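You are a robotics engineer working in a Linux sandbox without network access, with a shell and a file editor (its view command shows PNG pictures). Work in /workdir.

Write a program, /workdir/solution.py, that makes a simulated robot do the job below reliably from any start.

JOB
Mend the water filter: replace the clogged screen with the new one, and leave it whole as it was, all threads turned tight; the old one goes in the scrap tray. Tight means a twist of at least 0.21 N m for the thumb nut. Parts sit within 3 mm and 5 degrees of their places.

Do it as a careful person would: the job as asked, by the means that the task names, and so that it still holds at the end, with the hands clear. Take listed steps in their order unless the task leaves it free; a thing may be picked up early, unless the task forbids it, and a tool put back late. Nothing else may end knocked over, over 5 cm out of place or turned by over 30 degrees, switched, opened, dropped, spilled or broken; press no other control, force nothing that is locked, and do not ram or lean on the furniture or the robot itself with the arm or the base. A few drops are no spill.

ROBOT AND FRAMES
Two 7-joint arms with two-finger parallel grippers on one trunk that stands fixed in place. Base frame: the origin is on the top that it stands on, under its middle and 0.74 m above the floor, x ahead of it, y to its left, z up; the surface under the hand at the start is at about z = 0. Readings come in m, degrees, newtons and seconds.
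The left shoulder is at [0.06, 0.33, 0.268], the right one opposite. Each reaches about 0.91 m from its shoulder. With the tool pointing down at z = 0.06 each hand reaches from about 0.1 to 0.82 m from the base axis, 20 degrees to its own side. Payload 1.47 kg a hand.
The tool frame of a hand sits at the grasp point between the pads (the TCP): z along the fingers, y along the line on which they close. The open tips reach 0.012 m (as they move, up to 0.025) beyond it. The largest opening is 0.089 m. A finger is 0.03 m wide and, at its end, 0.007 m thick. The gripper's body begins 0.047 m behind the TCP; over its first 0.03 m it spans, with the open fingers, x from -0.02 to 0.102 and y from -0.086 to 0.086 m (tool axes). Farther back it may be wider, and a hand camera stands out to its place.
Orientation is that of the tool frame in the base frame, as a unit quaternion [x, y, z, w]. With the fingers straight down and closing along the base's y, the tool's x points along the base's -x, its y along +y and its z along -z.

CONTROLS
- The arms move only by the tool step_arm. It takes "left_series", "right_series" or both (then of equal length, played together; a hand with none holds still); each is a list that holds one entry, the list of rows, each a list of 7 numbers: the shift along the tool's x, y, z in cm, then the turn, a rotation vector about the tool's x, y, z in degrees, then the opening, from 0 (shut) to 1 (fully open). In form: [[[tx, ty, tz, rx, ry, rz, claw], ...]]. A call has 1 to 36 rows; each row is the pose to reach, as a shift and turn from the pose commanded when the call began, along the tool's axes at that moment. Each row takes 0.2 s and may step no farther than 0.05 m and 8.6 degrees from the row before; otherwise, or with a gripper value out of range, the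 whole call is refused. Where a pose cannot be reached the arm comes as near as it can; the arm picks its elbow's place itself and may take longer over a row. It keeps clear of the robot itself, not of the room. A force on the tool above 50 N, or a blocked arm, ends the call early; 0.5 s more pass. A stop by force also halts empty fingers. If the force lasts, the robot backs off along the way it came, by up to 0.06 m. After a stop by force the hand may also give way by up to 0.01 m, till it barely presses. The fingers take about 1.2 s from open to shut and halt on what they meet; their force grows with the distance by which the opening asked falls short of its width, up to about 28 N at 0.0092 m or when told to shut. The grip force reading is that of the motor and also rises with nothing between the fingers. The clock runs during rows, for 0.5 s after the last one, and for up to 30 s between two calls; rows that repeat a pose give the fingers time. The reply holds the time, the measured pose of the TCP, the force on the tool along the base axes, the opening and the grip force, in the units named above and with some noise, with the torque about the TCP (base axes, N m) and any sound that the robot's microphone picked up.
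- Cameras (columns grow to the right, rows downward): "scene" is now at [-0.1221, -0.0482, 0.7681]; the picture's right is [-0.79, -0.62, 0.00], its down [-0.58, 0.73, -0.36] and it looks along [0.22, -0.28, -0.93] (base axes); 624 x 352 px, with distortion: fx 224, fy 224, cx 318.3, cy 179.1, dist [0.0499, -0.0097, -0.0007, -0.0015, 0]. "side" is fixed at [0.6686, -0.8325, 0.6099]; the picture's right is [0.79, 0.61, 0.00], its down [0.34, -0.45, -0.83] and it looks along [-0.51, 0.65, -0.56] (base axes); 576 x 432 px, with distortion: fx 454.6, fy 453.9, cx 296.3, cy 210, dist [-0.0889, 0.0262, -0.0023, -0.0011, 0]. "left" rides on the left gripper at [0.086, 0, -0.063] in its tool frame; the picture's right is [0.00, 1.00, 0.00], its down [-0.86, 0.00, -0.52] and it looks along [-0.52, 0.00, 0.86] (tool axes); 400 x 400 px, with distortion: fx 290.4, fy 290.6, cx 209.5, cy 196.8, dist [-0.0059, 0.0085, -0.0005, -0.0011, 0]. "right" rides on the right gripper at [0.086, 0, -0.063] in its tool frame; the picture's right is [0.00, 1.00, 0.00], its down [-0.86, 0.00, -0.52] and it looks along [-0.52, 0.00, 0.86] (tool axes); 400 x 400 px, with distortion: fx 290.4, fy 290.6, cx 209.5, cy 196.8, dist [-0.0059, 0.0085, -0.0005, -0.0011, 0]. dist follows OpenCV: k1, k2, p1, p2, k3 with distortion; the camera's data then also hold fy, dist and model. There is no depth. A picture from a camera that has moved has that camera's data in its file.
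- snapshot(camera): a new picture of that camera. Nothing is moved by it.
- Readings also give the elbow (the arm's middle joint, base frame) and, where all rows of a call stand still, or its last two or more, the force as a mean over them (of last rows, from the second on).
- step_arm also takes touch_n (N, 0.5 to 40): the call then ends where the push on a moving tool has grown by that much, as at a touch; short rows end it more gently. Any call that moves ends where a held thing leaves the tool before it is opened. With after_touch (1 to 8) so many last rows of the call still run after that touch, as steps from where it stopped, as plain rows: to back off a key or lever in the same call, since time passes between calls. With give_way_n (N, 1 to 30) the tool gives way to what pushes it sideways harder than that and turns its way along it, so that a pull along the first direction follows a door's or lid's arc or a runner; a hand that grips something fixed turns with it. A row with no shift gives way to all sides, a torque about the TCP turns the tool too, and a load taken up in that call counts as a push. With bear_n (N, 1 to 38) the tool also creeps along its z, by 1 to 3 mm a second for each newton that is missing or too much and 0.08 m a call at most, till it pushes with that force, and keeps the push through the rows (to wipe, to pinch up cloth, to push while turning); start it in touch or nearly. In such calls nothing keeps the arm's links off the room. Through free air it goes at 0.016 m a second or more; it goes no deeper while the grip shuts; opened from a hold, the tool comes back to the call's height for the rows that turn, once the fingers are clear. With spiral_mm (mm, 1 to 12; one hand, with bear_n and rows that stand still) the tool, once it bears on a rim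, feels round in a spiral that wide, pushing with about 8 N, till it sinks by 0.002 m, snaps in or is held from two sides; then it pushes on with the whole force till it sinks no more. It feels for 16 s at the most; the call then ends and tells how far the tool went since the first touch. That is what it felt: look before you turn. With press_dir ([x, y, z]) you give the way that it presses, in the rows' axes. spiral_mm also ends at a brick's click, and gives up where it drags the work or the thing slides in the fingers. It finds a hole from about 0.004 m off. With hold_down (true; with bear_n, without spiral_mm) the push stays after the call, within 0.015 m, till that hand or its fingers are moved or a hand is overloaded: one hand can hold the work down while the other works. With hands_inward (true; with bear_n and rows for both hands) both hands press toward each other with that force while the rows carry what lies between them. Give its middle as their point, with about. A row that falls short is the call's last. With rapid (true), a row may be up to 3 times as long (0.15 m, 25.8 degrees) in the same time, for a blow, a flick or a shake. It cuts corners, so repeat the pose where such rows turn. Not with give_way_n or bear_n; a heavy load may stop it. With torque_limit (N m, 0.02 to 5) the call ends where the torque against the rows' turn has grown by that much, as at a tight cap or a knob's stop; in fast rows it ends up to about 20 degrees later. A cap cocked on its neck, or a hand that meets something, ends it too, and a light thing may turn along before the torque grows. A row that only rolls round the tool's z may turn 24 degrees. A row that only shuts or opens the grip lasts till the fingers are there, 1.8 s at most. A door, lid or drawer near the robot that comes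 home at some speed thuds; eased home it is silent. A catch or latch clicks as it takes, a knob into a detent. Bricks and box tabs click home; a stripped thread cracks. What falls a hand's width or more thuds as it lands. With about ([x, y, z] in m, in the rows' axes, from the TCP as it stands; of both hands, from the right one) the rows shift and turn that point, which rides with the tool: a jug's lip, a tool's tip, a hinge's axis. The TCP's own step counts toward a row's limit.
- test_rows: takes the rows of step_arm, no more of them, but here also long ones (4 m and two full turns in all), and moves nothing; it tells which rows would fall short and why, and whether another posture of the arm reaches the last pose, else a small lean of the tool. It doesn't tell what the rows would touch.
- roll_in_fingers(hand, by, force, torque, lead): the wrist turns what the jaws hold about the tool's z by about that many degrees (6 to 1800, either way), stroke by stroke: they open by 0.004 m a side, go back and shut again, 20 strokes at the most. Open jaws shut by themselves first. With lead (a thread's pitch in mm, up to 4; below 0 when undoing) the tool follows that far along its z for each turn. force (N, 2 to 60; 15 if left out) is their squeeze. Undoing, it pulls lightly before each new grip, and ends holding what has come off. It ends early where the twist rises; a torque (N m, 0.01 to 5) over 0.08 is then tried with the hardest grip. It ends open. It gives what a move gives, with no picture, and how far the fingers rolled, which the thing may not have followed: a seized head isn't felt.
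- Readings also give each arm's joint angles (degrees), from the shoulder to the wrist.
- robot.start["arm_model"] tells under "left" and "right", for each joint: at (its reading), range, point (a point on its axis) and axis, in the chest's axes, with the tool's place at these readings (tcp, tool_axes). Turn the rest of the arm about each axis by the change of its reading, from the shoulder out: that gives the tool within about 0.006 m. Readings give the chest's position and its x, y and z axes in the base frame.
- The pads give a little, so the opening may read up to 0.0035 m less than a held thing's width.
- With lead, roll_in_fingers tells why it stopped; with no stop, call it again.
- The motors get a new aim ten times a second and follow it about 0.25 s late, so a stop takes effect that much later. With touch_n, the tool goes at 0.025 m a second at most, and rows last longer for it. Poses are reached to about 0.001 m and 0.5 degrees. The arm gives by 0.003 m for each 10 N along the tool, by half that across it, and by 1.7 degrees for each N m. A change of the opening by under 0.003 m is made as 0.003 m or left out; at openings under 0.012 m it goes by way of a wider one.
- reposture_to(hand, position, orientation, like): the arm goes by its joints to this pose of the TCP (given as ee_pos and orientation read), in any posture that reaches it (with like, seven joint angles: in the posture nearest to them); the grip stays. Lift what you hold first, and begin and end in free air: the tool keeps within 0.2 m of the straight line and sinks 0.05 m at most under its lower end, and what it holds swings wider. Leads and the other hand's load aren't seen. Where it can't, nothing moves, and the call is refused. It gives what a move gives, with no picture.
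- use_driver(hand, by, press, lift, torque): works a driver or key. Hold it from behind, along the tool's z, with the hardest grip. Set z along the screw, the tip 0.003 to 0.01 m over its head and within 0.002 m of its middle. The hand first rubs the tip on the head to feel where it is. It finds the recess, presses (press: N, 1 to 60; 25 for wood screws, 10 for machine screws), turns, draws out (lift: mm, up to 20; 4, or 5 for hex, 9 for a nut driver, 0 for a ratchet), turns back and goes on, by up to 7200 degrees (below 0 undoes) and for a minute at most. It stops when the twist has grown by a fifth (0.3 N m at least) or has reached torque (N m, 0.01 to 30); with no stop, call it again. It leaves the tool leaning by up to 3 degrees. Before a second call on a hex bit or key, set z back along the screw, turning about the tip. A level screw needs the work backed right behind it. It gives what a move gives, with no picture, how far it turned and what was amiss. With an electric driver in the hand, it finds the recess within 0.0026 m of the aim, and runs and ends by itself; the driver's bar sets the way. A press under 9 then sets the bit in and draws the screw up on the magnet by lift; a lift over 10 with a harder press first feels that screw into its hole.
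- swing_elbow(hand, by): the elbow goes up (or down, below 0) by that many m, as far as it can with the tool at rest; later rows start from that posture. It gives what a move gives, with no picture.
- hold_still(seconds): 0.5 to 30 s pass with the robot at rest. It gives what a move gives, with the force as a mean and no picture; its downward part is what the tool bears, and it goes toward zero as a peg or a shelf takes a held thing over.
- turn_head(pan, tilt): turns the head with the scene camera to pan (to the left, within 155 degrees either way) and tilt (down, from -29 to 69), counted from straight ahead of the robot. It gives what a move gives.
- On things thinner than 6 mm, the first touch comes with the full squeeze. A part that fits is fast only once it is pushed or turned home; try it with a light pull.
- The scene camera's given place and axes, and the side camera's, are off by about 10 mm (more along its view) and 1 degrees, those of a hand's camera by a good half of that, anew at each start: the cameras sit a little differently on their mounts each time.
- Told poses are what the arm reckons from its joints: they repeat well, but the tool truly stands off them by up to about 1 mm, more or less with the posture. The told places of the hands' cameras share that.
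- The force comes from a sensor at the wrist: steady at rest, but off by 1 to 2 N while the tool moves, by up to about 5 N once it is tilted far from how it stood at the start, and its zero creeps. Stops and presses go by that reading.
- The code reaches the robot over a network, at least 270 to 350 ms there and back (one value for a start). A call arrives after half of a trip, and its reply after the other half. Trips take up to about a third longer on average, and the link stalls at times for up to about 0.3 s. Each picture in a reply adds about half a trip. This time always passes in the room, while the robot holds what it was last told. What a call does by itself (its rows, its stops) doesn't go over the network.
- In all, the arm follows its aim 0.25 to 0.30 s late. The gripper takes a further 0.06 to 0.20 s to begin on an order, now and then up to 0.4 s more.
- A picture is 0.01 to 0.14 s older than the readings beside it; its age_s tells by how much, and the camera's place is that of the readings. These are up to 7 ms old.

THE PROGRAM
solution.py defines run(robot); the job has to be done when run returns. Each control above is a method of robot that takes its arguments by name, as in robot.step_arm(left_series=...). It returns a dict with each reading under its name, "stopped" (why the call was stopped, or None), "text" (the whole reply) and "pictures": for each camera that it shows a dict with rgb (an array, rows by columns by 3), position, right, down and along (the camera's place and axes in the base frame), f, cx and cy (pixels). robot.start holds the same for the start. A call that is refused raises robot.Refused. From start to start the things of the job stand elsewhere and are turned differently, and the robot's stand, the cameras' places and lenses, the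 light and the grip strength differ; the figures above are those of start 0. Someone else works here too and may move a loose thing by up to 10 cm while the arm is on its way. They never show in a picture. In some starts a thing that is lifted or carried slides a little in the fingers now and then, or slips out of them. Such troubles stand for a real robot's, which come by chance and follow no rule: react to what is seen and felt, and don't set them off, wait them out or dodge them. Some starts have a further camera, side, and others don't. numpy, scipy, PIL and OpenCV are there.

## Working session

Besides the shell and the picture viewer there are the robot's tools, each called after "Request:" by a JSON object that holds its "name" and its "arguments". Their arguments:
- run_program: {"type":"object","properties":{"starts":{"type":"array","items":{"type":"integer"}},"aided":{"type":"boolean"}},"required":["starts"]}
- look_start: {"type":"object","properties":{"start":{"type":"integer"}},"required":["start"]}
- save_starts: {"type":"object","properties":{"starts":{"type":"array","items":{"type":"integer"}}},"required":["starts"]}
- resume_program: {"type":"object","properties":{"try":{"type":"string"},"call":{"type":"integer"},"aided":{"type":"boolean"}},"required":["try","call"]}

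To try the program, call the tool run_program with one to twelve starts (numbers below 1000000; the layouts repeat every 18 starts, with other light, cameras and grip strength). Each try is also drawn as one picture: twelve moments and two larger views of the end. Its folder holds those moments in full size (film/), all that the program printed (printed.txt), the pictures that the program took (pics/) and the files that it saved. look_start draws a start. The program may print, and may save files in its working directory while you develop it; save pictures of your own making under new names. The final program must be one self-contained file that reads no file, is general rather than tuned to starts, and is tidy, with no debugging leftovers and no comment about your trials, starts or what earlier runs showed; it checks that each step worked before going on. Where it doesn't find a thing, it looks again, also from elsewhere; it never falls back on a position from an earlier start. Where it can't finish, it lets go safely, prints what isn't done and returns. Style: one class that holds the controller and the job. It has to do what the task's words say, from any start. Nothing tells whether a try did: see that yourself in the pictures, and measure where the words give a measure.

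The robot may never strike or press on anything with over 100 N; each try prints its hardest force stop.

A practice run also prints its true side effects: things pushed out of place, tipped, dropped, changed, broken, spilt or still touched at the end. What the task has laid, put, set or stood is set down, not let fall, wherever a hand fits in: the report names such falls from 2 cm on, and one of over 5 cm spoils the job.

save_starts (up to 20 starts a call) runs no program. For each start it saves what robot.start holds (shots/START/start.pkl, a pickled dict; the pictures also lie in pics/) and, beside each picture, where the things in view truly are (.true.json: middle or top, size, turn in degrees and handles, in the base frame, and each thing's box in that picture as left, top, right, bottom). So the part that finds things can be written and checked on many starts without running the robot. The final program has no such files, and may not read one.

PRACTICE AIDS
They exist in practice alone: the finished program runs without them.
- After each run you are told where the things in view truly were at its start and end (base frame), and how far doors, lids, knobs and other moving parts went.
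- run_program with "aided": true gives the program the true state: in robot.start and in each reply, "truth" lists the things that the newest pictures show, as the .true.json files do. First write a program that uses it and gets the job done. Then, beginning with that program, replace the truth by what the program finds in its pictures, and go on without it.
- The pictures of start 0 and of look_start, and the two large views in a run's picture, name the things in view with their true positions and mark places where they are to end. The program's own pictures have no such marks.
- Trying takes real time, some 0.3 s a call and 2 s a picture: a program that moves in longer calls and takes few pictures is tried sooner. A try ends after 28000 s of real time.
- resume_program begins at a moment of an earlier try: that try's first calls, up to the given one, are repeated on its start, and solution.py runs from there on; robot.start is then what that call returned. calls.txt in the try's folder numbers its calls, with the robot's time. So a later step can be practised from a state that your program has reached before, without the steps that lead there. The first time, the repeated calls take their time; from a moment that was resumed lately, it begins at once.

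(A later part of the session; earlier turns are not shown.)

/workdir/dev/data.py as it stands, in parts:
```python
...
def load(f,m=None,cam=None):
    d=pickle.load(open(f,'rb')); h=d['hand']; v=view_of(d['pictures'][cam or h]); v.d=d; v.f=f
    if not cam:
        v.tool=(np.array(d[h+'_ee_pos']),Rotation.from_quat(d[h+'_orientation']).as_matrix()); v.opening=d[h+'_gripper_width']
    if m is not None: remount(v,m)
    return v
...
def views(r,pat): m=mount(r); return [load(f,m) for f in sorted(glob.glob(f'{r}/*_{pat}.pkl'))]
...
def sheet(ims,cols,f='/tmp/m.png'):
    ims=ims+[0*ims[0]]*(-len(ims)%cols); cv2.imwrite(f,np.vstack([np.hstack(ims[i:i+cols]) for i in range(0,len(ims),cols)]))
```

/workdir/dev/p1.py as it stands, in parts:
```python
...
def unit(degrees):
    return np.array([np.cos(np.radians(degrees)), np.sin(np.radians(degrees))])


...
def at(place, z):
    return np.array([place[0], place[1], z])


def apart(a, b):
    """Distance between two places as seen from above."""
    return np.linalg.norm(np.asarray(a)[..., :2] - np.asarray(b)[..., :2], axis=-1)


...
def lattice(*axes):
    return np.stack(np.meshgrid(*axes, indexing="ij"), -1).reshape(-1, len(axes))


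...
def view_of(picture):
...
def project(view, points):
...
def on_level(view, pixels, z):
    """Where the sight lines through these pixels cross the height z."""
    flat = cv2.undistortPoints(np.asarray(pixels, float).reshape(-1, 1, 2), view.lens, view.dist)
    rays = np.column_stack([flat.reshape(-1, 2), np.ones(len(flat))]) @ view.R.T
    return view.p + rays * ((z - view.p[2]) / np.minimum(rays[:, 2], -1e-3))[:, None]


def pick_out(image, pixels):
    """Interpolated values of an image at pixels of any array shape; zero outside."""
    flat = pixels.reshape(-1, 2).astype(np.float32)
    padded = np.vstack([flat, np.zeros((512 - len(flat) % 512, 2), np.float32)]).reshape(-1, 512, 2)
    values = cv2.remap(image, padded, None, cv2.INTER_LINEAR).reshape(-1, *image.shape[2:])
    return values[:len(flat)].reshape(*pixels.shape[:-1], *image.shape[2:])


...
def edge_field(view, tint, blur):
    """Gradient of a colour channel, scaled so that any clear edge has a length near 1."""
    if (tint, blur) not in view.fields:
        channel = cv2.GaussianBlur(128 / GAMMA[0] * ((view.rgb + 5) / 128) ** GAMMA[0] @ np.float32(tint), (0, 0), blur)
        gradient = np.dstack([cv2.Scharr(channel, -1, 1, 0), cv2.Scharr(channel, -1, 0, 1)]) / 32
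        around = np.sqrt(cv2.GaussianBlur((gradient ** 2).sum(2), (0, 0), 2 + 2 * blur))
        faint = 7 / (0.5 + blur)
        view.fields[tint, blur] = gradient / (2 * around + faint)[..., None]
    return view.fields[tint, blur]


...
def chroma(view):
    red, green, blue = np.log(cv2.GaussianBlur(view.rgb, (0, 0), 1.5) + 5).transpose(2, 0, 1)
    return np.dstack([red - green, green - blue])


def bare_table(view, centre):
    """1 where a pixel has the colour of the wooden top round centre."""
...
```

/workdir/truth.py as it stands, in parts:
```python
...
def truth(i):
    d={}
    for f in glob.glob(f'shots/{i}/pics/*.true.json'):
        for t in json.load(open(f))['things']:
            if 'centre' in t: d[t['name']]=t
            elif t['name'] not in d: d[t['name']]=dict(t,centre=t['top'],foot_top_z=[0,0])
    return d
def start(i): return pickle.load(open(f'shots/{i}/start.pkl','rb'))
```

```bash
cd /workdir && cat dev/aided.py && cat dev/data.py && cat truth.py mont.py
```

```text
import numpy as np, cv2, pickle
from scipy.spatial.transform import Rotation as Rot

SHOULDER = {"left": np.array([0.06, 0.33]), "right": np.array([0.06, -0.33])}
UP = np.array([0, 0, 1.0])
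def wrap(a): return (a + 180) % 360 - 180
def unit(a): return np.array([np.cos(np.radians(a)), np.sin(np.radians(a))])
def down(yaw):
    c, s = unit(yaw)
    return np.array([[c, s, 0], [s, -c, 0], [0, 0, -1.0]])
def yaw_of(R): return np.degrees(np.arctan2(R[1, 0] + R[0, 1], R[0, 0] - R[1, 1]))
def bearing(hand, p):
    d = np.asarray(p)[:2] - SHOULDER[hand]
    return np.degrees(np.arctan2(d[1], d[0]))
def angle(A, B): return np.degrees(Rot.from_matrix(A.T @ B).magnitude())
class Lost(Exception): pass

class Job:
    def __init__(self, robot):
        self.robot = robot; self.state = dict(robot.start); self.T = {}
        self.aim = {h: self.pose(h) for h in SHOULDER}
        self.claw = {h: 1.0 for h in SHOULDER}; self.n = 0; self.part = None
        self.note(robot.start)
    def note(self, r, tag=None):
        self.state.update(r)
        for t in r.get('truth', []):
            if 'centre' in t or t['name'] not in self.T: self.T[t['name']] = dict(t, centre=t.get('centre', t.get('top')))
        if tag:
            h = self.hand; s = self.state
            x = [l[:110] for l in r['text'].split('\n') if not l.startswith(('left_', 'right_', 'chest', 'head', 'clock')) and 'joints allow' not in l]
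            q = ''
            if self.part:
                p, R = self.pose(h); t = self.T[self.part]; q = f"in {np.round(R.T @ (t['centre'] - p) * 1000)} tilt {t['tilt']} c {t['centre']} yaw {t['yaw']}"
            print(tag, s['clock'], s[h + '_ee_pos'], 'yaw %.0f' % yaw_of(self.pose(h)[1]), 'F', s[h + '_wrist_force'], 'Tz', s[h + '_torque'][2], 'w', s[h + '_gripper_width'], s[h + '_grasp_force'], 'j7', s[h + '_joint angles'][6], q, *x)
        return r
    def pose(self, h): return np.array(self.state[h + "_ee_pos"]), Rot.from_quat(self.state[h + "_orientation"]).as_matrix()
    def rows(self, h, poses):
        p0, R0 = self.aim[h]
        return [[*(R0.T @ (p - p0) * 100).tolist(), *Rot.from_matrix(R0.T @ R).as_rotvec(degrees=True).tolist(), self.claw[h]] for p, R in poses]
    def play(self, h, poses, tag='go', **kw):
        for i in range(0, len(poses), 36):
            chunk = poses[i:i + 36]; p0, R0 = self.aim[h]
            r = self.note(self.robot.step_arm(**{h + "_series": [self.rows(h, chunk)]}, **kw), tag)
            p, R = self.pose(h); pa, Ra = chunk[-1]
            self.aim[h] = (p if np.linalg.norm(p - p0) > 0.001 else pa, R if angle(R0, Ra) > 1 or angle(R, Ra) > 1 else Ra)
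            if self.part and self.claw[h] == 0 and self.state[h + '_gripper_width'] < 0.02 or (r['stopped'] and 'left the' in r['stopped']): raise Lost()
            if r['stopped']: return False
        return np.linalg.norm(p - pa) < 0.002
    def line(self, h, p, step=0.02, **kw):
        p0, R = self.aim[h]; p = np.array(p); n = max(1, int(np.ceil(np.linalg.norm(p - p0) / step)))
        return self.play(h, [(p0 + (p - p0) * min(k, n) / n, R) for k in range(1, n + 3)], **kw)
    def z(self, z, step=0.02, **kw): return self.line(self.hand, [*self.aim[self.hand][0][:2], z], step, **kw)
    def swing(self, h, p, yaw):
        p0, R0 = self.aim[h]; p = np.array(p); y0 = yaw_of(R0)
        j7 = self.state[h + '_joint angles'][6] * (1 if h == 'left' else -1)
        b0, b1 = bearing(h, p0), bearing(h, p)
        a = np.array([b0, np.linalg.norm(p0[:2] - SHOULDER[h]), p0[2], b0 + j7 + wrap(y0 - b0 - j7)])
        b = np.array([b1, np.linalg.norm(p[:2] - SHOULDER[h]), p[2], b1 + wrap(yaw - b1)])
        t0 = Rot.from_matrix(down(y0).T @ R0).as_rotvec()
        n = max(1, int(np.ceil(max(np.linalg.norm(p - p0) / 0.025, abs(b[3] - a[3]) / 7))))
        ps = []
        for k in range(1, n + 3):
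            u = min(k, n) / n; c = a + (b - a) * u
            ps.append((np.array([*(SHOULDER[h] + c[1] * unit(c[0])), c[2]]), down(c[3]) @ Rot.from_rotvec(t0 * (1 - u)).as_matrix()))
        return self.play(h, ps)
    def grip(self, w):
        h = self.hand; self.claw[h] = min(1.0, w / 0.0889); self.play(h, [self.aim[h]] * 2, 'grip')
    def snap(self, name, cam=None):
        r = self.note(self.robot.snapshot(camera=cam or self.hand)); self.n += 1
        d = {k: v for k, v in self.state.items() if k != 'arm_model'}; d['T'] = self.T; d['hand'] = self.hand
        pickle.dump(d, open(f'{self.n:03d}_{name}.pkl', 'wb'))
    def spot(self, others):
        T = self.T; g = np.stack(np.meshgrid(np.arange(0.1, 0.5, 0.005), np.arange(-0.5, 0.5, 0.005)), -1).reshape(-1, 2)
        def box(c, yaw, half):
            q = np.abs((g - c[:2]) @ np.column_stack([unit(yaw), unit(yaw + 90)])) - half
            return np.linalg.norm(np.maximum(q, 0), axis=1)
        d = np.min([box(self.N, self.fyaw, [0.085, 0.037]), box(T['scrap tray']['centre'], T['scrap tray']['yaw'], 0.065), box(T['leaflet']['centre'], T['leaflet']['yaw'], [0.21, 0.097]), np.linalg.norm(g, axis=1) - 0.09] + [np.linalg.norm(g - o[:2], axis=1) - 0.03 for o in others], 0)
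        r = np.linalg.norm(g - SHOULDER[self.hand], axis=1)
        s = np.minimum(d, 0.06) - 0.1 * np.linalg.norm(g - self.N, axis=1) - (r < 0.23) - (r > 0.5)
        print('spot', g[s.argmax()], d[s.argmax()]); return g[s.argmax()]
    def away(self, p):
        T = self.T; n = unit(T['leaflet']['yaw'] + 90); b = bearing(self.hand, p)
        if np.linalg.norm(p[:2]) < 0.19: y = np.degrees(np.arctan2(p[1], p[0]))
        elif (np.array(T['leaflet']['centre'][:2]) - p[:2]) @ n < 0.19: y = T['leaflet']['yaw'] - 90
        else: y = b
        return b + np.clip(wrap(y - b), -85, 85)
    def put(self, xy, z, name):
        h = self.hand
        self.swing(h, [*xy, 0.21], self.away(xy)); self.snap('held_' + name)
        self.z(z + 0.012); self.snap('held_' + name)
        self.z(z - 0.006, 0.0015, touch_n=2.5)
        self.grip(self.state[h + '_gripper_width'] + 0.02); self.part = None
        self.z(z + 0.06); self.snap('see_' + name)
        self.z(0.21); self.grip(1)
    def pick(self, part, z, w, name):
        h = self.hand
        for k in range(3):
            xy = np.array(self.T[part]['centre'][:2])
            self.swing(h, [*xy, 0.21], self.away(xy)); self.snap('far_' + name)
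            self.z(z + 0.05); self.snap('see_' + name)
            if np.linalg.norm(self.T[part]['centre'][:2] - xy) < 0.003: break
            print('MOVED', self.T[part]); self.z(0.21)
        self.grip(w); self.line(h, [*xy, z], 0.005, touch_n=6); self.part = part; self.grip(0)
        self.snap('held_' + name); self.z(0.21)
        self.swing(h, [*self.N, 0.21], self.y); self.snap('held_' + name)
    def over(self, z, **kw):
        off = np.array(self.T[self.part]['centre'][:2]) - self.N
        xy = self.N if np.abs(off).max() < 0.0015 else self.pose(self.hand)[0][:2] - off
        return self.line(self.hand, [*xy, z], **kw)
    def run(self):
        T = self.T; N = self.N = np.array(T['thumb nut']['centre'][:2]); self.fyaw = T['thumb nut']['yaw']
        h = self.hand = 'left' if N[1] > 0 else 'right'; o = 'right' if h == 'left' else 'left'
        y = self.y = bearing(h, N); sg = 1 if o == 'left' else -1
        b = bearing(o, self.aim[o][0]); nrm = self.fyaw + 90
        park = -sg * 30 if abs(nrm) > 20 else sg * 95
        self.swing(o, [*(SHOULDER[o] + (0.22 if abs(nrm) > 20 else 0.33) * unit(park)), 0.42], park)
        if self.aim[h][0][2] < 0.34: self.z(0.35)
        for dy, off, z in ((120, 0.0, 0.33), (0, 0.06, 0.33), (-120, 0, 0.33), (-90, 0, 0.19), (0, 0.05, 0.22), (0, 0, 0.17), (90, 0, 0.19)):
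            self.swing(h, [*(N + off * unit(y)), z], y + dy * sg); self.snap('cal')
        self.snap('scene', 'scene')
        self.swing(h, [*N, 0.18], y - 72); self.grip(0.045)
        self.line(h, [*N, 0.146], 0.005, touch_n=6)
        self.part = 'thumb nut'; self.grip(0); self.snap('held_nut')
        for k in range(5):
            r = self.note(self.robot.roll_in_fingers(hand=h, by=-1800, force=25, lead=-1.25, torque=1.0), 'roll')
            if r['stopped']: break
        self.aim[h] = self.pose(h)
        self.z(0.175, 0.004); self.snap('held_nut'); self.z(0.21)
        new = np.array(T['new screen']['centre'])
        B = self.spot([new]); A = self.spot([new, B])
        self.put(A, 0.029, 'nut')
        for part, name, w in (('filter bowl', 'bowl', 0.08), ('clogged screen', 'old', 0.06)):
            self.swing(h, [*N, 0.21], y); self.z(0.16); self.snap('on_' + name); self.grip(w)
            self.line(h, [*N, 0.103], 0.005, touch_n=6); self.part = part; self.grip(0); self.snap('held_' + name)
            self.z(0.13, 0.004); self.z(0.21, 0.01); self.snap('held_' + name)
            if name == 'bowl': self.put(B, 0.055, name)
            else: self.put(np.array(T['scrap tray']['centre'][:2]), 0.059, name)
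        self.swing(h, [*N, 0.21], y); self.snap('on_none')
        for part, name, w in (('new screen', 'new', 0.06), ('filter bowl', 'bowl', 0.08)):
            self.pick(part, 0.055, w, name)
            self.over(0.125, step=0.005, touch_n=5); self.snap('held_' + name)
            self.over(0.098, step=0.002, touch_n=4)
            if self.pose(h)[0][2] > 0.1045: self.play(h, [self.aim[h]] * 10, 'spiral', bear_n=10, spiral_mm=4)
            self.play(h, [self.aim[h]] * 8, 'bear', bear_n=10)
            self.grip(w); self.part = None; self.z(0.16); self.snap('on_' + name); self.z(0.21); self.grip(1)
        self.pick('thumb nut', 0.028, 0.05, 'nut')
        self.swing(h, [*N, 0.19], y + 72); self.over(0.17); self.snap('held_nut')
        self.over(0.15, step=0.0015, touch_n=3)
        self.play(h, [self.aim[h]] * 8, 'bear', bear_n=4)
        for k in range(5):
            r = self.note(self.robot.roll_in_fingers(hand=h, by=1800, force=25, lead=1.25, torque=0.35), 'roll')
            if r['stopped']: break
        self.aim[h] = self.pose(h); self.grip(0.05)
        self.z(0.17); self.snap('on_nut'); self.z(0.25)

def run(robot):
    j = Job(robot)
    try: j.run()
    except Lost:
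        print('LOST', j.part); j.snap('lost')
        j.note(robot.hold_still(seconds=3), 'wait'); j.snap('lost'); j.snap('lostscene', 'scene'); j.note(robot.hold_still(seconds=10), 'wait')
    print(' ' * 3000)
import glob,pickle,os,time
from p1 import *
NAME={'nut':'thumb nut','bowl':'filter bowl','old screen':'clogged screen','new screen':'new screen','tray':'scrap tray'}
SHORT={'nut':'nut','bowl':'bowl','old':'old screen','new':'new screen'}
def load(f,m=None,cam=None):
    d=pickle.load(open(f,'rb')); h=d['hand']; v=view_of(d['pictures'][cam or h]); v.d=d; v.f=f
    if not cam:
        v.tool=(np.array(d[h+'_ee_pos']),Rotation.from_quat(d[h+'_orientation']).as_matrix()); v.opening=d[h+'_gripper_width']
    if m is not None: remount(v,m)
    return v
def mount(r):
    if not os.path.exists(f'dev/m_{os.path.basename(r)}.npy'):
        vs=[load(f) for f in sorted(glob.glob(r+'/*_cal.pkl'))]
        np.save(f'dev/m_{os.path.basename(r)}.npy',calibrate(vs,vs[0].d['T']['thumb nut']['centre']))
    return np.load(f'dev/m_{os.path.basename(r)}.npy')
def views(r,pat): m=mount(r); return [load(f,m) for f in sorted(glob.glob(f'{r}/*_{pat}.pkl'))]
RUNS=sorted(glob.glob('runs/00[678]_*'))
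def draw(v,model,p,R,size=300,zoom=None):
    _,_,px,n=outline(v,model,p[None],R[None]); c=(px.min(0)+px.max(0))/2; z=zoom or size/(np.ptp(px,axis=0).max()*1.25)
    M=np.float32([[z,0,size/2-z*c[0]],[0,z,size/2-z*c[1]]])
    im=cv2.warpAffine((255*(v.rgb/255)**0.7).astype(np.uint8)[:,:,::-1],M,(size,size),flags=cv2.INTER_CUBIC)
    for a,b in zip(px*z+M[:,2],n):
        cv2.line(im,tuple(np.rint(a).astype(int).tolist()),tuple(np.rint(a+3*b/(np.linalg.norm(b)+1e-9)).astype(int).tolist()),(0,255,0),1)
    return im
def sheet(ims,cols,f='/tmp/m.png'):
    ims=ims+[0*ims[0]]*(-len(ims)%cols); cv2.imwrite(f,np.vstack([np.hstack(ims[i:i+cols]) for i in range(0,len(ims),cols)]))
import json,glob,pickle
def truth(i):
    d={}
    for f in glob.glob(f'shots/{i}/pics/*.true.json'):
        for t in json.load(open(f))['things']:
            if 'centre' in t: d[t['name']]=t
            elif t['name'] not in d: d[t['name']]=dict(t,centre=t['top'],foot_top_z=[0,0])
    return d
def start(i): return pickle.load(open(f'shots/{i}/start.pkl','rb'))
import sys,cv2,numpy as np,os
cols=int(sys.argv[1]); sc=float(sys.argv[2]); fs=sys.argv[3:]
ims=[]
for f in fs:
    im=cv2.imread(f); im=cv2.resize(im,None,fx=sc,fy=sc,interpolation=cv2.INTER_CUBIC if sc>1 else cv2.INTER_AREA)
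    cv2.putText(im,os.path.basename(f)[:-4],(5,18),0,0.55,(0,255,0),1); ims.append(im)
H=max(i.shape[0] for i in ims); W=max(i.shape[1] for i in ims)
out=np.zeros((H*((len(ims)+cols-1)//cols),W*cols,3),np.uint8)
for k,im in enumerate(ims): out[k//cols*H:k//cols*H+im.shape[0],k%cols*W:k%cols*W+im.shape[1]]=im
cv2.imwrite('/tmp/m.png',out)
```

```bash
cd /workdir && python mont.py 2 1 start0/pics/000_scene.png start0/pics/000_side.png start0/pics/000_left.png start0/pics/000_right.png && python - <<'E'
from truth import *
import numpy as np
for i in range(18):
    T=truth(i); s=start(i)
    f=lambda n:(np.round(T[n]['centre'][:2],3).tolist(),round(T[n]['yaw'])) if n in T else None
    print(i,'nut',f('thumb nut'),'new',f('new screen'),'tray',f('scrap tray'),'leaf',f('leaflet'),'L',np.round(s['left_ee_pos'],2),'R',np.round(s['right_ee_pos'],2), s['head pan, tilt'])
print(list(T))
print([k for k in s])
E
ls runs/007_start2 | head -50
```

```text
0 nut ([0.24, -0.233], -45) new ([0.248, -0.092], -126) tray ([0.441, -0.352], -61) leaf ([0.364, 0.064], -35) L [ 0.32 -0.04  0.39] R [ 0.39 -0.5   0.41] [-51.8, 68.8]
1 nut ([0.205, 0.165], -90) new ([0.082, 0.121], -163) tray ([0.177, -0.018], -82) leaf ([0.486, 0.127], -79) L [0.33 0.47 0.36] R [0.32 0.04 0.38] [15.1, 68.4]
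2 nut ([0.205, 0.065], -90) new ([0.095, 0.086], -38) tray ([0.117, -0.168], -111) leaf ([0.545, 0.022], -95) L [0.34 0.19 0.42] R [ 0.39 -0.07  0.38] [-34.4, 68.8]
3 nut ([0.205, 0.065], -90) new ([0.181, 0.216], 137) tray ([0.233, -0.144], -55) leaf ([0.54, 0.099], -79) L [0.43 0.4  0.34] R [ 0.39 -0.06  0.42] [-2.1, 67.0]
4 nut ([0.24, -0.163], -45) new ([0.091, -0.066], -67) tray ([0.443, -0.311], -32) leaf ([0.462, 0.018], -38) L [ 0.39 -0.02  0.37] R [ 0.37 -0.4   0.34] [-31.3, 63.8]
5 nut ([0.262, 0.184], -135) new ([0.403, 0.366], -159) tray ([0.068, 0.133], -142) leaf ([0.504, 0.105], -151) L [0.4  0.45 0.32] R [0.39 0.01 0.39] [21.1, 66.1]
6 nut ([0.205, 0.065], -90) new ([0.364, 0.168], -67) tray ([0.254, -0.144], -69) leaf ([0.51, -0.035], -90) L [0.41 0.22 0.32] R [ 0.38 -0.11  0.38] [-5.9, 64.1]
7 nut ([0.24, -0.233], -45) new ([0.101, -0.056], 43) tray ([0.299, -0.415], -4) leaf ([0.333, 0.043], -29) L [ 0.46 -0.    0.33] R [ 0.29 -0.45  0.41] [-41.1, 61.4]
8 nut ([0.205, 0.065], -90) new ([0.087, 0.029], 9) tray ([0.153, -0.113], -65) leaf ([0.522, -0.048], -109) L [0.33 0.21 0.39] R [ 0.37 -0.12  0.36] [-4.8, 70.2]
9 nut ([0.24, -0.163], -45) new ([0.11, -0.077], -124) tray ([0.39, -0.346], -16) leaf ([0.485, -0.053], -34) L [ 0.39 -0.    0.41] R [ 0.31 -0.46  0.42] [-30.0, 62.6]
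10 nut ([0.191, 0.113], -135) new ([0.267, 0.262], 118) tray ([0.13, -0.101], -143) leaf ([0.411, 0.06], -128) L [0.35 0.37 0.41] R [0.39 0.07 0.36] [8.1, 69.4]
11 nut ([0.24, -0.163], -45) new ([0.147, 0.02], 175) tray ([0.308, -0.372], -76) leaf ([0.479, 0.009], -32) L [ 0.39 -0.02  0.4 ] R [ 0.39 -0.51  0.35] [-23.1, 64.0]
12 nut ([0.24, -0.163], -45) new ([0.35, -0.129], 33) tray ([0.301, -0.323], -67) leaf ([0.485, 0.045], -53) L [ 0.32 -0.03  0.38] R [ 0.4  -0.42  0.41] [-55.0, 63.0]
13 nut ([0.24, -0.233], -45) new ([0.217, 0.003], -127) tray ([0.271, -0.409], -11) leaf ([0.469, 0.022], -37) L [ 0.39 -0.06  0.29] R [ 0.45 -0.49  0.41] [-48.6, 68.8]
14 nut ([0.24, -0.163], -45) new ([0.174, 0.017], -39) tray ([0.378, -0.293], -72) leaf ([0.456, -0.067], -47) L [ 0.32 -0.05  0.38] R [ 0.4  -0.41  0.38] [-22.9, 63.0]
15 nut ([0.205, 0.065], -90) new ([0.095, 0.15], 21) tray ([0.198, -0.194], -92) leaf ([0.496, 0.118], -75) L [0.34 0.19 0.37] R [ 0.37 -0.12  0.36] [-20.1, 71.1]
16 nut ([0.205, 0.065], -90) new ([0.309, 0.258], 149) tray ([0.175, -0.141], -61) leaf ([0.525, 0.117], -77) L [0.33 0.22 0.4 ] R [ 0.39 -0.05  0.36] [11.9, 66.3]
17 nut ([0.205, 0.065], -90) new ([0.064, 0.089], -166) tray ([0.146, -0.096], -113) leaf ([0.526, 0.147], -82) L [0.38 0.27 0.33] R [ 0.52 -0.08  0.35] [-11.9, 63.3]
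['new screen', 'filter bowl', 'thumb nut', 'clogged screen', 'scrap tray', 'leaflet']
['stopped', 'text', 'clock', 'left_ee_pos', 'left_orientation', 'left_wrist_force', 'left_torque', 'left_gripper_width', 'left_grasp_force', 'left_joint angles', 'left_elbow', 'right_ee_pos', 'right_orientation', 'right_wrist_force', 'right_torque', 'right_gripper_width', 'right_grasp_force', 'right_joint angles', 'right_elbow', 'chest position', 'chest axes', 'head pan, tilt', 'pictures', 'arm_model']
001_cal.pkl
002_cal.pkl
003_cal.pkl
004_cal.pkl
005_cal.pkl
006_cal.pkl
007_cal.pkl
008_scene.pkl
009_held_nut.pkl
010_held_nut.pkl
011_held_nut.pkl
012_held_nut.pkl
013_see_nut.pkl
014_on_bowl.pkl
015_held_bowl.pkl
016_held_bowl.pkl
017_held_bowl.pkl
018_held_bowl.pkl
019_see_bowl.pkl
020_on_old.pkl
021_held_old.pkl
022_held_old.pkl
023_held_old.pkl
024_held_old.pkl
calls.txt
film
film.png
pics
printed.txt
solution.py
```

View /tmp/m.png

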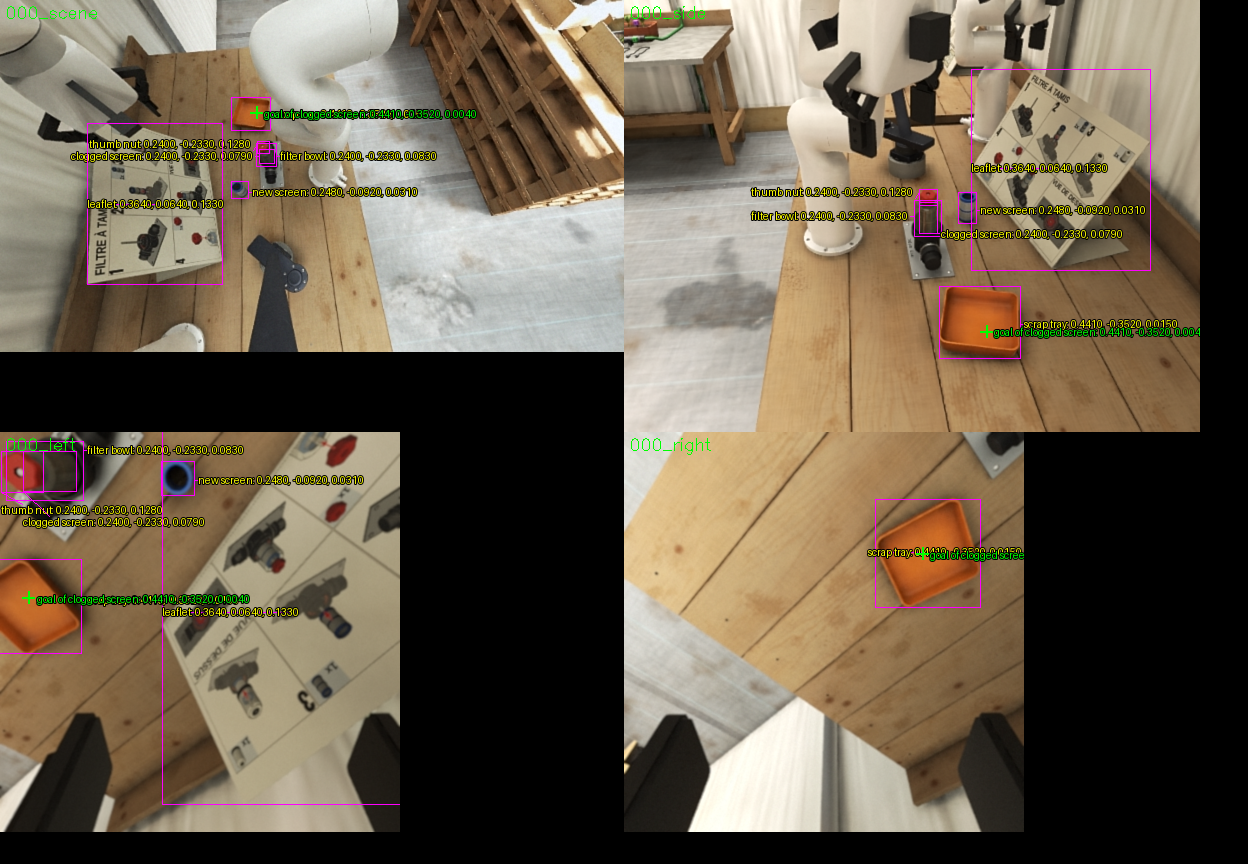

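```bash
cd /workdir && sed -i '/^GAMMA = /d; s|cv2.GaussianBlur(128 / GAMMA\[0\] \* ((view.rgb + 5) / 128) \*\* GAMMA\[0\] @ np.float32(tint), (0, 0), blur)|cv2.GaussianBlur(view.rgb @ np.float32(tint), (0, 0), blur)|' dev/p1.py && grep -n "GAMMA\|channel = " dev/p1.py; cat > /tmp/a.py <<'E'
import sys; sys.path.insert(0,'dev')
from data import *
ims=[]
for r in ['runs/007_start2','runs/007_start12']:
    vs=views(r,'cal')
    ims+=[v.rgb.astype(np.uint8)[:,:,::-1] for v in vs]
    s=load(glob.glob(r+'/*_scene.pkl')[0],cam='scene')
    ims.append(cv2.resize(s.rgb.astype(np.uint8)[:,136:488,::-1],(400,400)))
sheet(ims,4)
E
python /tmp/a.py
```

```text
211:        channel = cv2.GaussianBlur(view.rgb @ np.float32(tint), (0, 0), blur)
```

View /tmp/m.png

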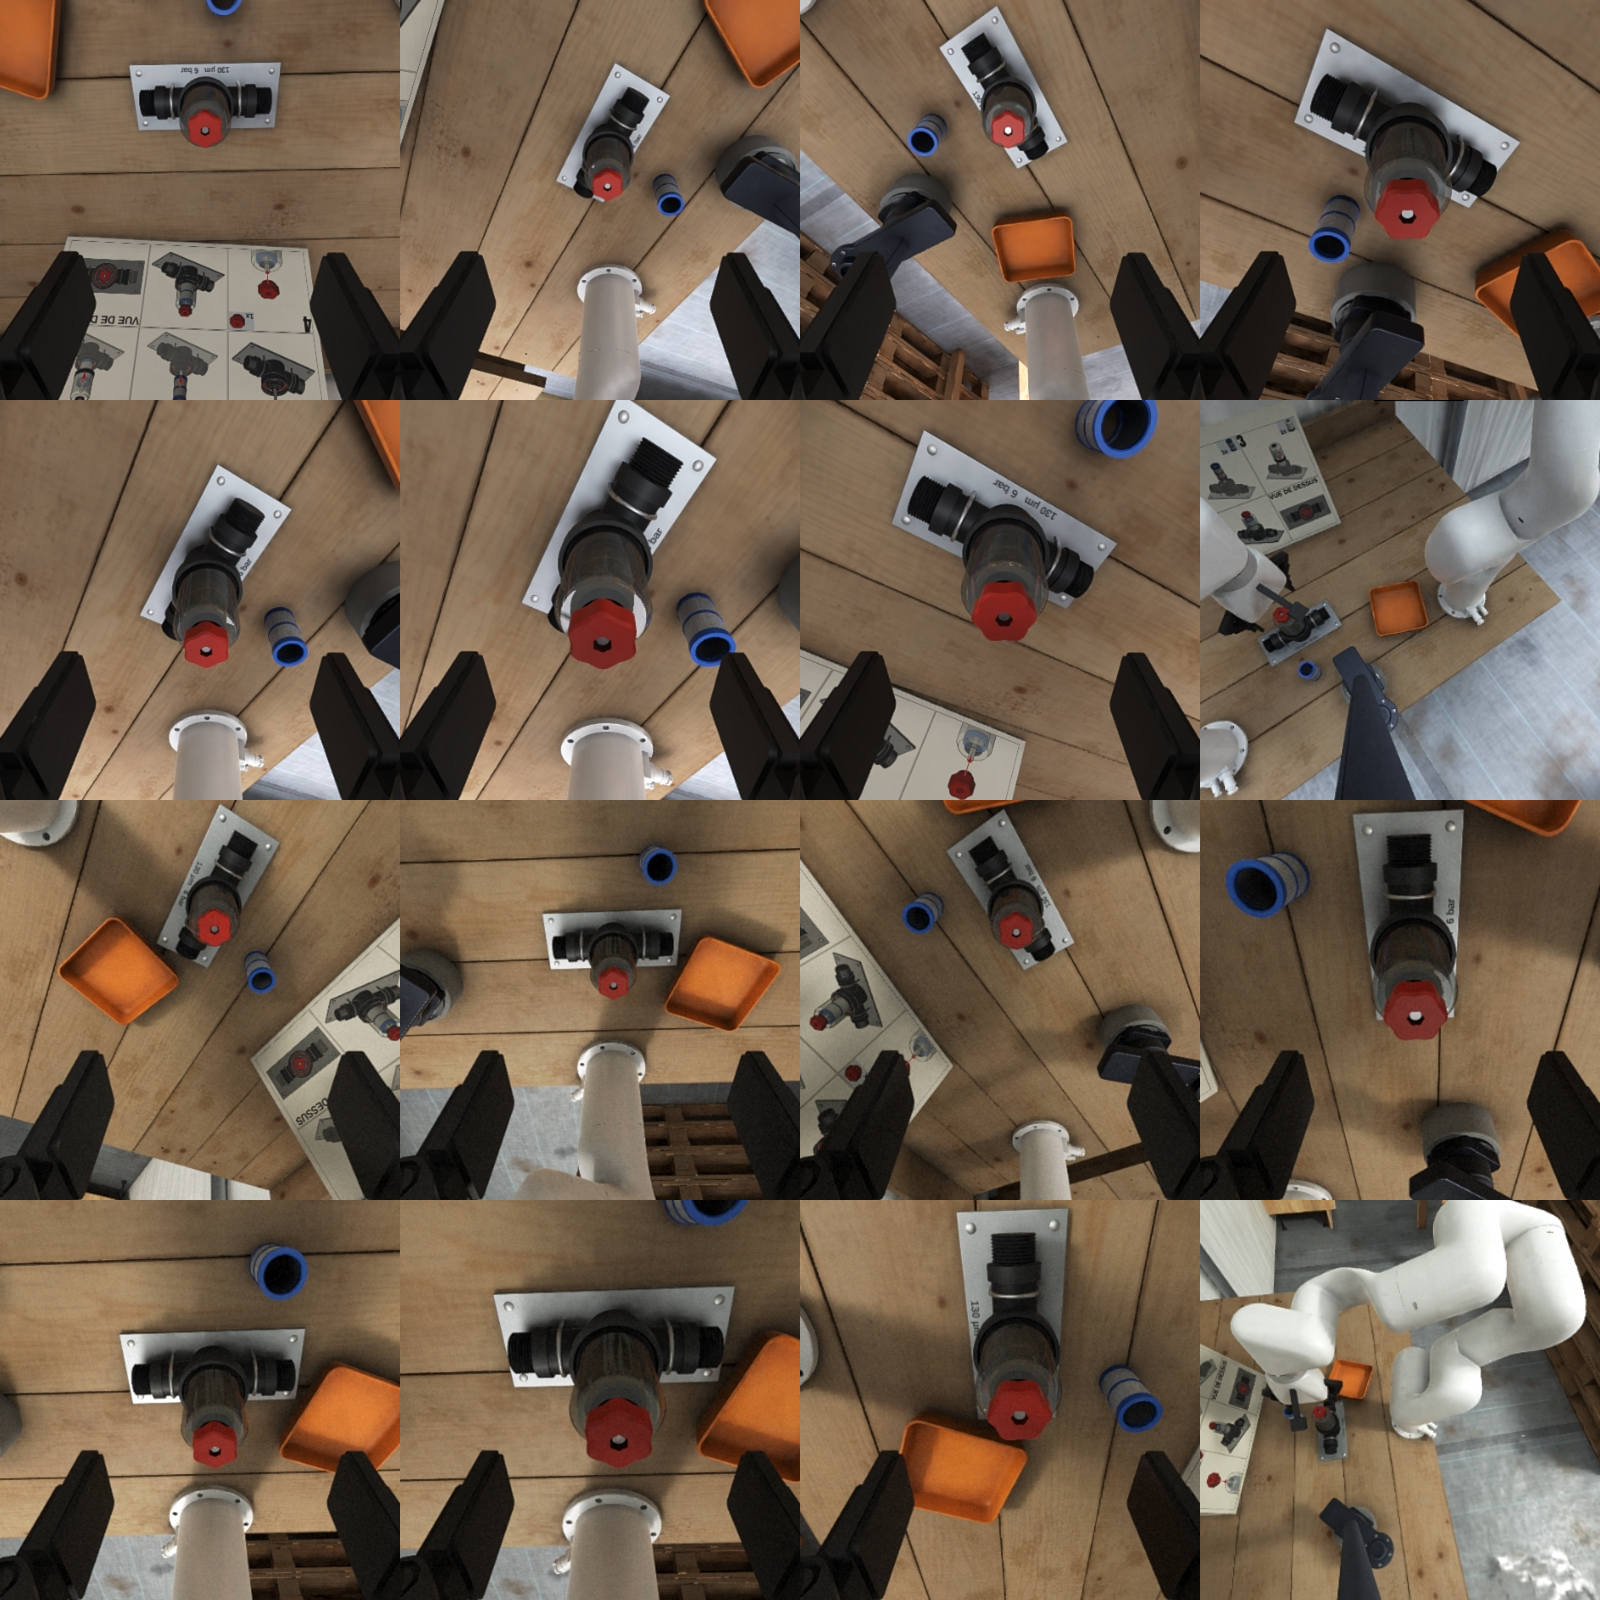

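Request:
{"name": "save_starts", "arguments": {"starts": [1000,1001,1002,1003,1004,1005,1006,1007,1008,1009,1010,1011,1012,1013,1014,1015,1016,1017,1018,1019]}}

```text
shots/1000: start.pkl, pics/000_scene.true.json, pics/000_right.true.json, pics/000_left.true.json, pics/000_side.true.json
shots/1001: start.pkl, pics/000_scene.true.json, pics/000_right.true.json, pics/000_left.true.json, pics/000_side.true.json
shots/1002: start.pkl, pics/000_scene.true.json, pics/000_right.true.json, pics/000_left.true.json, pics/000_side.true.json
shots/1003: start.pkl, pics/000_scene.true.json, pics/000_right.true.json, pics/000_left.true.json, pics/000_side.true.json
shots/1004: start.pkl, pics/000_scene.true.json, pics/000_right.true.json, pics/000_left.true.json, pics/000_side.true.json
shots/1005: start.pkl, pics/000_scene.true.json, pics/000_right.true.json, pics/000_left.true.json, pics/000_side.true.json
shots/1006: start.pkl, pics/000_scene.true.json, pics/000_right.true.json, pics/000_left.true.json, pics/000_side.true.json
shots/1007: start.pkl, pics/000_scene.true.json, pics/000_right.true.json, pics/000_left.true.json, pics/000_side.true.json
shots/1008: start.pkl, pics/000_scene.true.json, pics/000_right.true.json, pics/000_left.true.json, pics/000_side.true.json
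shots/1009: start.pkl, pics/000_scene.true.json, pics/000_right.true.json, pics/000_left.true.json, pics/000_side.true.json
shots/1010: start.pkl, pics/000_scene.true.json, pics/000_right.true.json, pics/000_left.true.json, pics/000_side.true.json
shots/1011: start.pkl, pics/000_scene.true.json, pics/000_right.true.json, pics/000_left.true.json, pics/000_side.true.json
shots/1012: start.pkl, pics/000_scene.true.json, pics/000_right.true.json, pics/000_left.true.json, pics/000_side.true.json
shots/1013: start.pkl, pics/000_scene.true.json, pics/000_right.true.json, pics/000_left.true.json, pics/000_side.true.json
shots/1014: start.pkl, pics/000_scene.true.json, pics/000_right.true.json, pics/000_left.true.json, pics/000_side.true.json
shots/1015: start.pkl, pics/000_scene.true.json, pics/000_right.true.json, pics/000_left.true.json, pics/000_side.true.json
shots/1016: start.pkl, pics/000_scene.true.json, pics/000_right.true.json, pics/000_left.true.json, pics/000_side.true.json
shots/1017: start.pkl, pics/000_scene.true.json, pics/000_right.true.json, pics/000_left.true.json, pics/000_side.true.json
shots/1018: start.pkl, pics/000_scene.true.json, pics/000_right.true.json, pics/000_left.true.json, pics/000_side.true.json
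shots/1019: start.pkl, pics/000_scene.true.json, pics/000_right.true.json, pics/000_left.true.json, pics/000_side.true.json
```

Request:
{"name": "save_starts", "arguments": {"starts": [1020,1021,1022,1023,1024,1025,1026,1027,1028,1029,1030,1031,1032,1033,1034,1035,1036,1037,1038,1039]}}

```text
shots/1020: start.pkl, pics/000_scene.true.json, pics/000_right.true.json, pics/000_left.true.json, pics/000_side.true.json
shots/1021: start.pkl, pics/000_scene.true.json, pics/000_right.true.json, pics/000_left.true.json, pics/000_side.true.json
shots/1022: start.pkl, pics/000_scene.true.json, pics/000_right.true.json, pics/000_left.true.json, pics/000_side.true.json
shots/1023: start.pkl, pics/000_scene.true.json, pics/000_right.true.json, pics/000_left.true.json, pics/000_side.true.json
shots/1024: start.pkl, pics/000_scene.true.json, pics/000_right.true.json, pics/000_left.true.json, pics/000_side.true.json
shots/1025: start.pkl, pics/000_scene.true.json, pics/000_right.true.json, pics/000_left.true.json, pics/000_side.true.json
shots/1026: start.pkl, pics/000_scene.true.json, pics/000_right.true.json, pics/000_left.true.json, pics/000_side.true.json
shots/1027: start.pkl, pics/000_scene.true.json, pics/000_right.true.json, pics/000_left.true.json, pics/000_side.true.json
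shots/1028: start.pkl, pics/000_scene.true.json, pics/000_right.true.json, pics/000_left.true.json, pics/000_side.true.json
shots/1029: start.pkl, pics/000_scene.true.json, pics/000_right.true.json, pics/000_left.true.json, pics/000_side.true.json
shots/1030: start.pkl, pics/000_scene.true.json, pics/000_right.true.json, pics/000_left.true.json, pics/000_side.true.json
shots/1031: start.pkl, pics/000_scene.true.json, pics/000_right.true.json, pics/000_left.true.json, pics/000_side.true.json
shots/1032: start.pkl, pics/000_scene.true.json, pics/000_right.true.json, pics/000_left.true.json, pics/000_side.true.json
shots/1033: start.pkl, pics/000_scene.true.json, pics/000_right.true.json, pics/000_left.true.json, pics/000_side.true.json
shots/1034: start.pkl, pics/000_scene.true.json, pics/000_right.true.json, pics/000_left.true.json, pics/000_side.true.json
shots/1035: start.pkl, pics/000_scene.true.json, pics/000_right.true.json, pics/000_left.true.json, pics/000_side.true.json
shots/1036: start.pkl, pics/000_scene.true.json, pics/000_right.true.json, pics/000_left.true.json, pics/000_side.true.json
shots/1037: start.pkl, pics/000_scene.true.json, pics/000_right.true.json, pics/000_left.true.json, pics/000_side.true.json
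shots/1038: start.pkl, pics/000_scene.true.json, pics/000_right.true.json, pics/000_left.true.json, pics/000_side.true.json
shots/1039: start.pkl, pics/000_scene.true.json, pics/000_right.true.json, pics/000_left.true.json, pics/000_side.true.json
```

```bash
cd /workdir && cat > /tmp/a.py <<'E'
import sys; sys.path.insert(0,'dev'); sys.path.insert(0,'.')
from data import *
from truth import *
def red_spots(view):
    colours = chroma(view)
    redness = colours[..., 0] - np.abs(colours[..., 1])
    _, lab, stats, middles = cv2.connectedComponentsWithStats((redness > 0.4).astype(np.uint8))
    spots = []
    for k,(area, middle) in enumerate(zip(stats[1:, 4], middles[1:])):
        place = on_level(view, middle, 0.134)[0]
        expected = np.pi * (0.0165 * view.lens[0, 0] / ((place - view.p) @ view.R[:, 2])) ** 2
        if not 0.3 < area / expected < 4 or apart(place,[0,0])>0.8: continue
        ring = np.array([at(place[:2] + r * unit(a), 0) for r, a in lattice([0.08, 0.11], np.arange(0, 360, 10))])
        spots.append((pick_out(bare_table(view, place), project(view, ring)).mean(), place, area/expected, redness[lab==k+1].max()))
    return sorted(spots, key=lambda s: -s[0])
for i in list(range(18))+list(range(1000,1040)):
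    T=truth(i); s=start(i); v=view_of(s['pictures']['scene'])
    sp=red_spots(v)
    print(i,' | '.join('%.2f d%.0f a%.1f r%.2f'%(a,1000*apart(p,T['thumb nut']['centre']),b,c) for a,p,b,c in sp[:2]))
E
python /tmp/a.py
```

```text
0 0.77 d15 a0.9 r0.81 | 0.60 d335 a0.3 r0.81
1 0.70 d9 a1.1 r0.92 | 0.60 d270 a0.3 r0.62
2 0.64 d284 a0.3 r0.69 | 0.63 d20 a1.2 r1.01
3 0.76 d12 a1.1 r0.96 | 0.61 d242 a0.3 r0.67
4 0.81 d13 a1.0 r0.94 | 0.64 d204 a0.3 r0.88
5 0.69 d8 a1.2 r0.95
6 0.74 d11 a0.9 r0.78
7 0.60 d11 a1.1 r0.90 | 0.45 d293 a0.4 r0.90
8 0.66 d21 a1.2 r0.98 | 0.64 d291 a0.4 r0.72
9 0.78 d26 a1.2 r0.95
10 0.75 d16 a1.1 r0.87
11 0.78 d21 a1.1 r0.91
12 0.74 d13 a1.1 r0.89 | 0.66 d260 a0.5 r0.87
13 0.81 d14 a1.0 r0.89 | 0.58 d283 a0.5 r0.90
14 0.79 d23 a1.2 r0.99 | 0.49 d157 a0.3 r0.88
15 0.72 d30 a1.1 r1.02 | 0.59 d245 a0.4 r0.70
16 0.77 d15 a1.0 r1.03 | 0.60 d233 a0.3 r0.65
17 0.62 d18 a1.1 r0.91 | 0.56 d292 a0.4 r0.82
1000 0.76 d12 a1.0 r0.79
1001 0.79 d3 a1.0 r0.78
1002 0.73 d7 a1.3 r0.94 | 0.61 d281 a0.4 r0.80
1003 0.43 d22 a1.0 r0.82
1004 0.81 d17 a1.2 r0.88 | 0.49 d162 a0.3 r0.78
1005 0.73 d7 a1.2 r1.10 | 0.59 d223 a0.4 r0.74
1006 0.71 d16 a1.1 r0.83 | 0.40 d263 a0.4 r0.81
1007 0.66 d12 a1.1 r0.93 | 0.62 d237 a0.3 r0.64
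1008 0.81 d3 a1.1 r0.92 | 0.60 d322 a0.4 r0.88
1009 0.67 d23 a1.2 r1.01 | 0.60 d273 a0.4 r0.68
1010 0.69 d17 a1.1 r0.95 | 0.57 d236 a0.4 r0.86
1011 0.75 d13 a1.0 r0.86 | 0.58 d229 a0.4 r0.83
1012 0.80 d15 a1.1 r0.90 | 0.62 d229 a0.4 r0.92
1013 0.70 d15 a1.0 r0.87
1014 0.76 d20 a0.9 r0.83
1015 0.58 d20 a1.0 r0.86 | 0.48 d296 a0.5 r0.92
1016 0.67 d18 a1.1 r1.02 | 0.63 d249 a0.3 r0.64
1017 0.80 d13 a1.2 r0.98 | 0.58 d137 a0.4 r0.90
1018 0.78 d9 a1.3 r0.93
1019 0.78 d21 a1.2 r0.95
1020 0.69 d10 a1.0 r0.86 | 0.62 d282 a0.4 r0.86
1021 0.74 d5 a1.0 r0.85 | 0.57 d295 a0.4 r0.89
1022 0.63 d4 a1.0 r0.79 | 0.47 d158 a0.3 r0.81
1023 0.73 d26 a0.9 r0.82
1024 0.75 d4 a1.0 r0.87
1025 0.63 d9 a0.9 r0.78
1026 0.74 d27 a1.1 r0.95 | 0.61 d309 a0.4 r0.91
1027 0.70 d15 a1.2 r1.04 | 0.61 d250 a0.4 r0.70
1028 0.67 d18 a1.1 r0.97 | 0.61 d255 a0.3 r0.63
1029 0.76 d17 a0.9 r0.79
1030 0.80 d2 a1.0 r0.86
1031 0.63 d14 a1.2 r1.07
1032 0.70 d24 a1.3 r1.01 | 0.41 d232 a0.5 r0.94
1033 0.65 d7 a1.0 r0.92 | 0.46 d292 a0.3 r0.89
1034 0.65 d6 a1.1 r0.96 | 0.63 d257 a0.4 r0.71
1035 0.78 d16 a1.2 r0.95
1036 0.79 d6 a1.1 r0.85
1037 0.80 d1 a1.1 r0.89
1038 0.70 d9 a1.3 r0.95 | 0.61 d275 a0.5 r0.89
1039 0.57 d7 a1.0 r0.86 | 0.57 d293 a0.3 r0.78
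```

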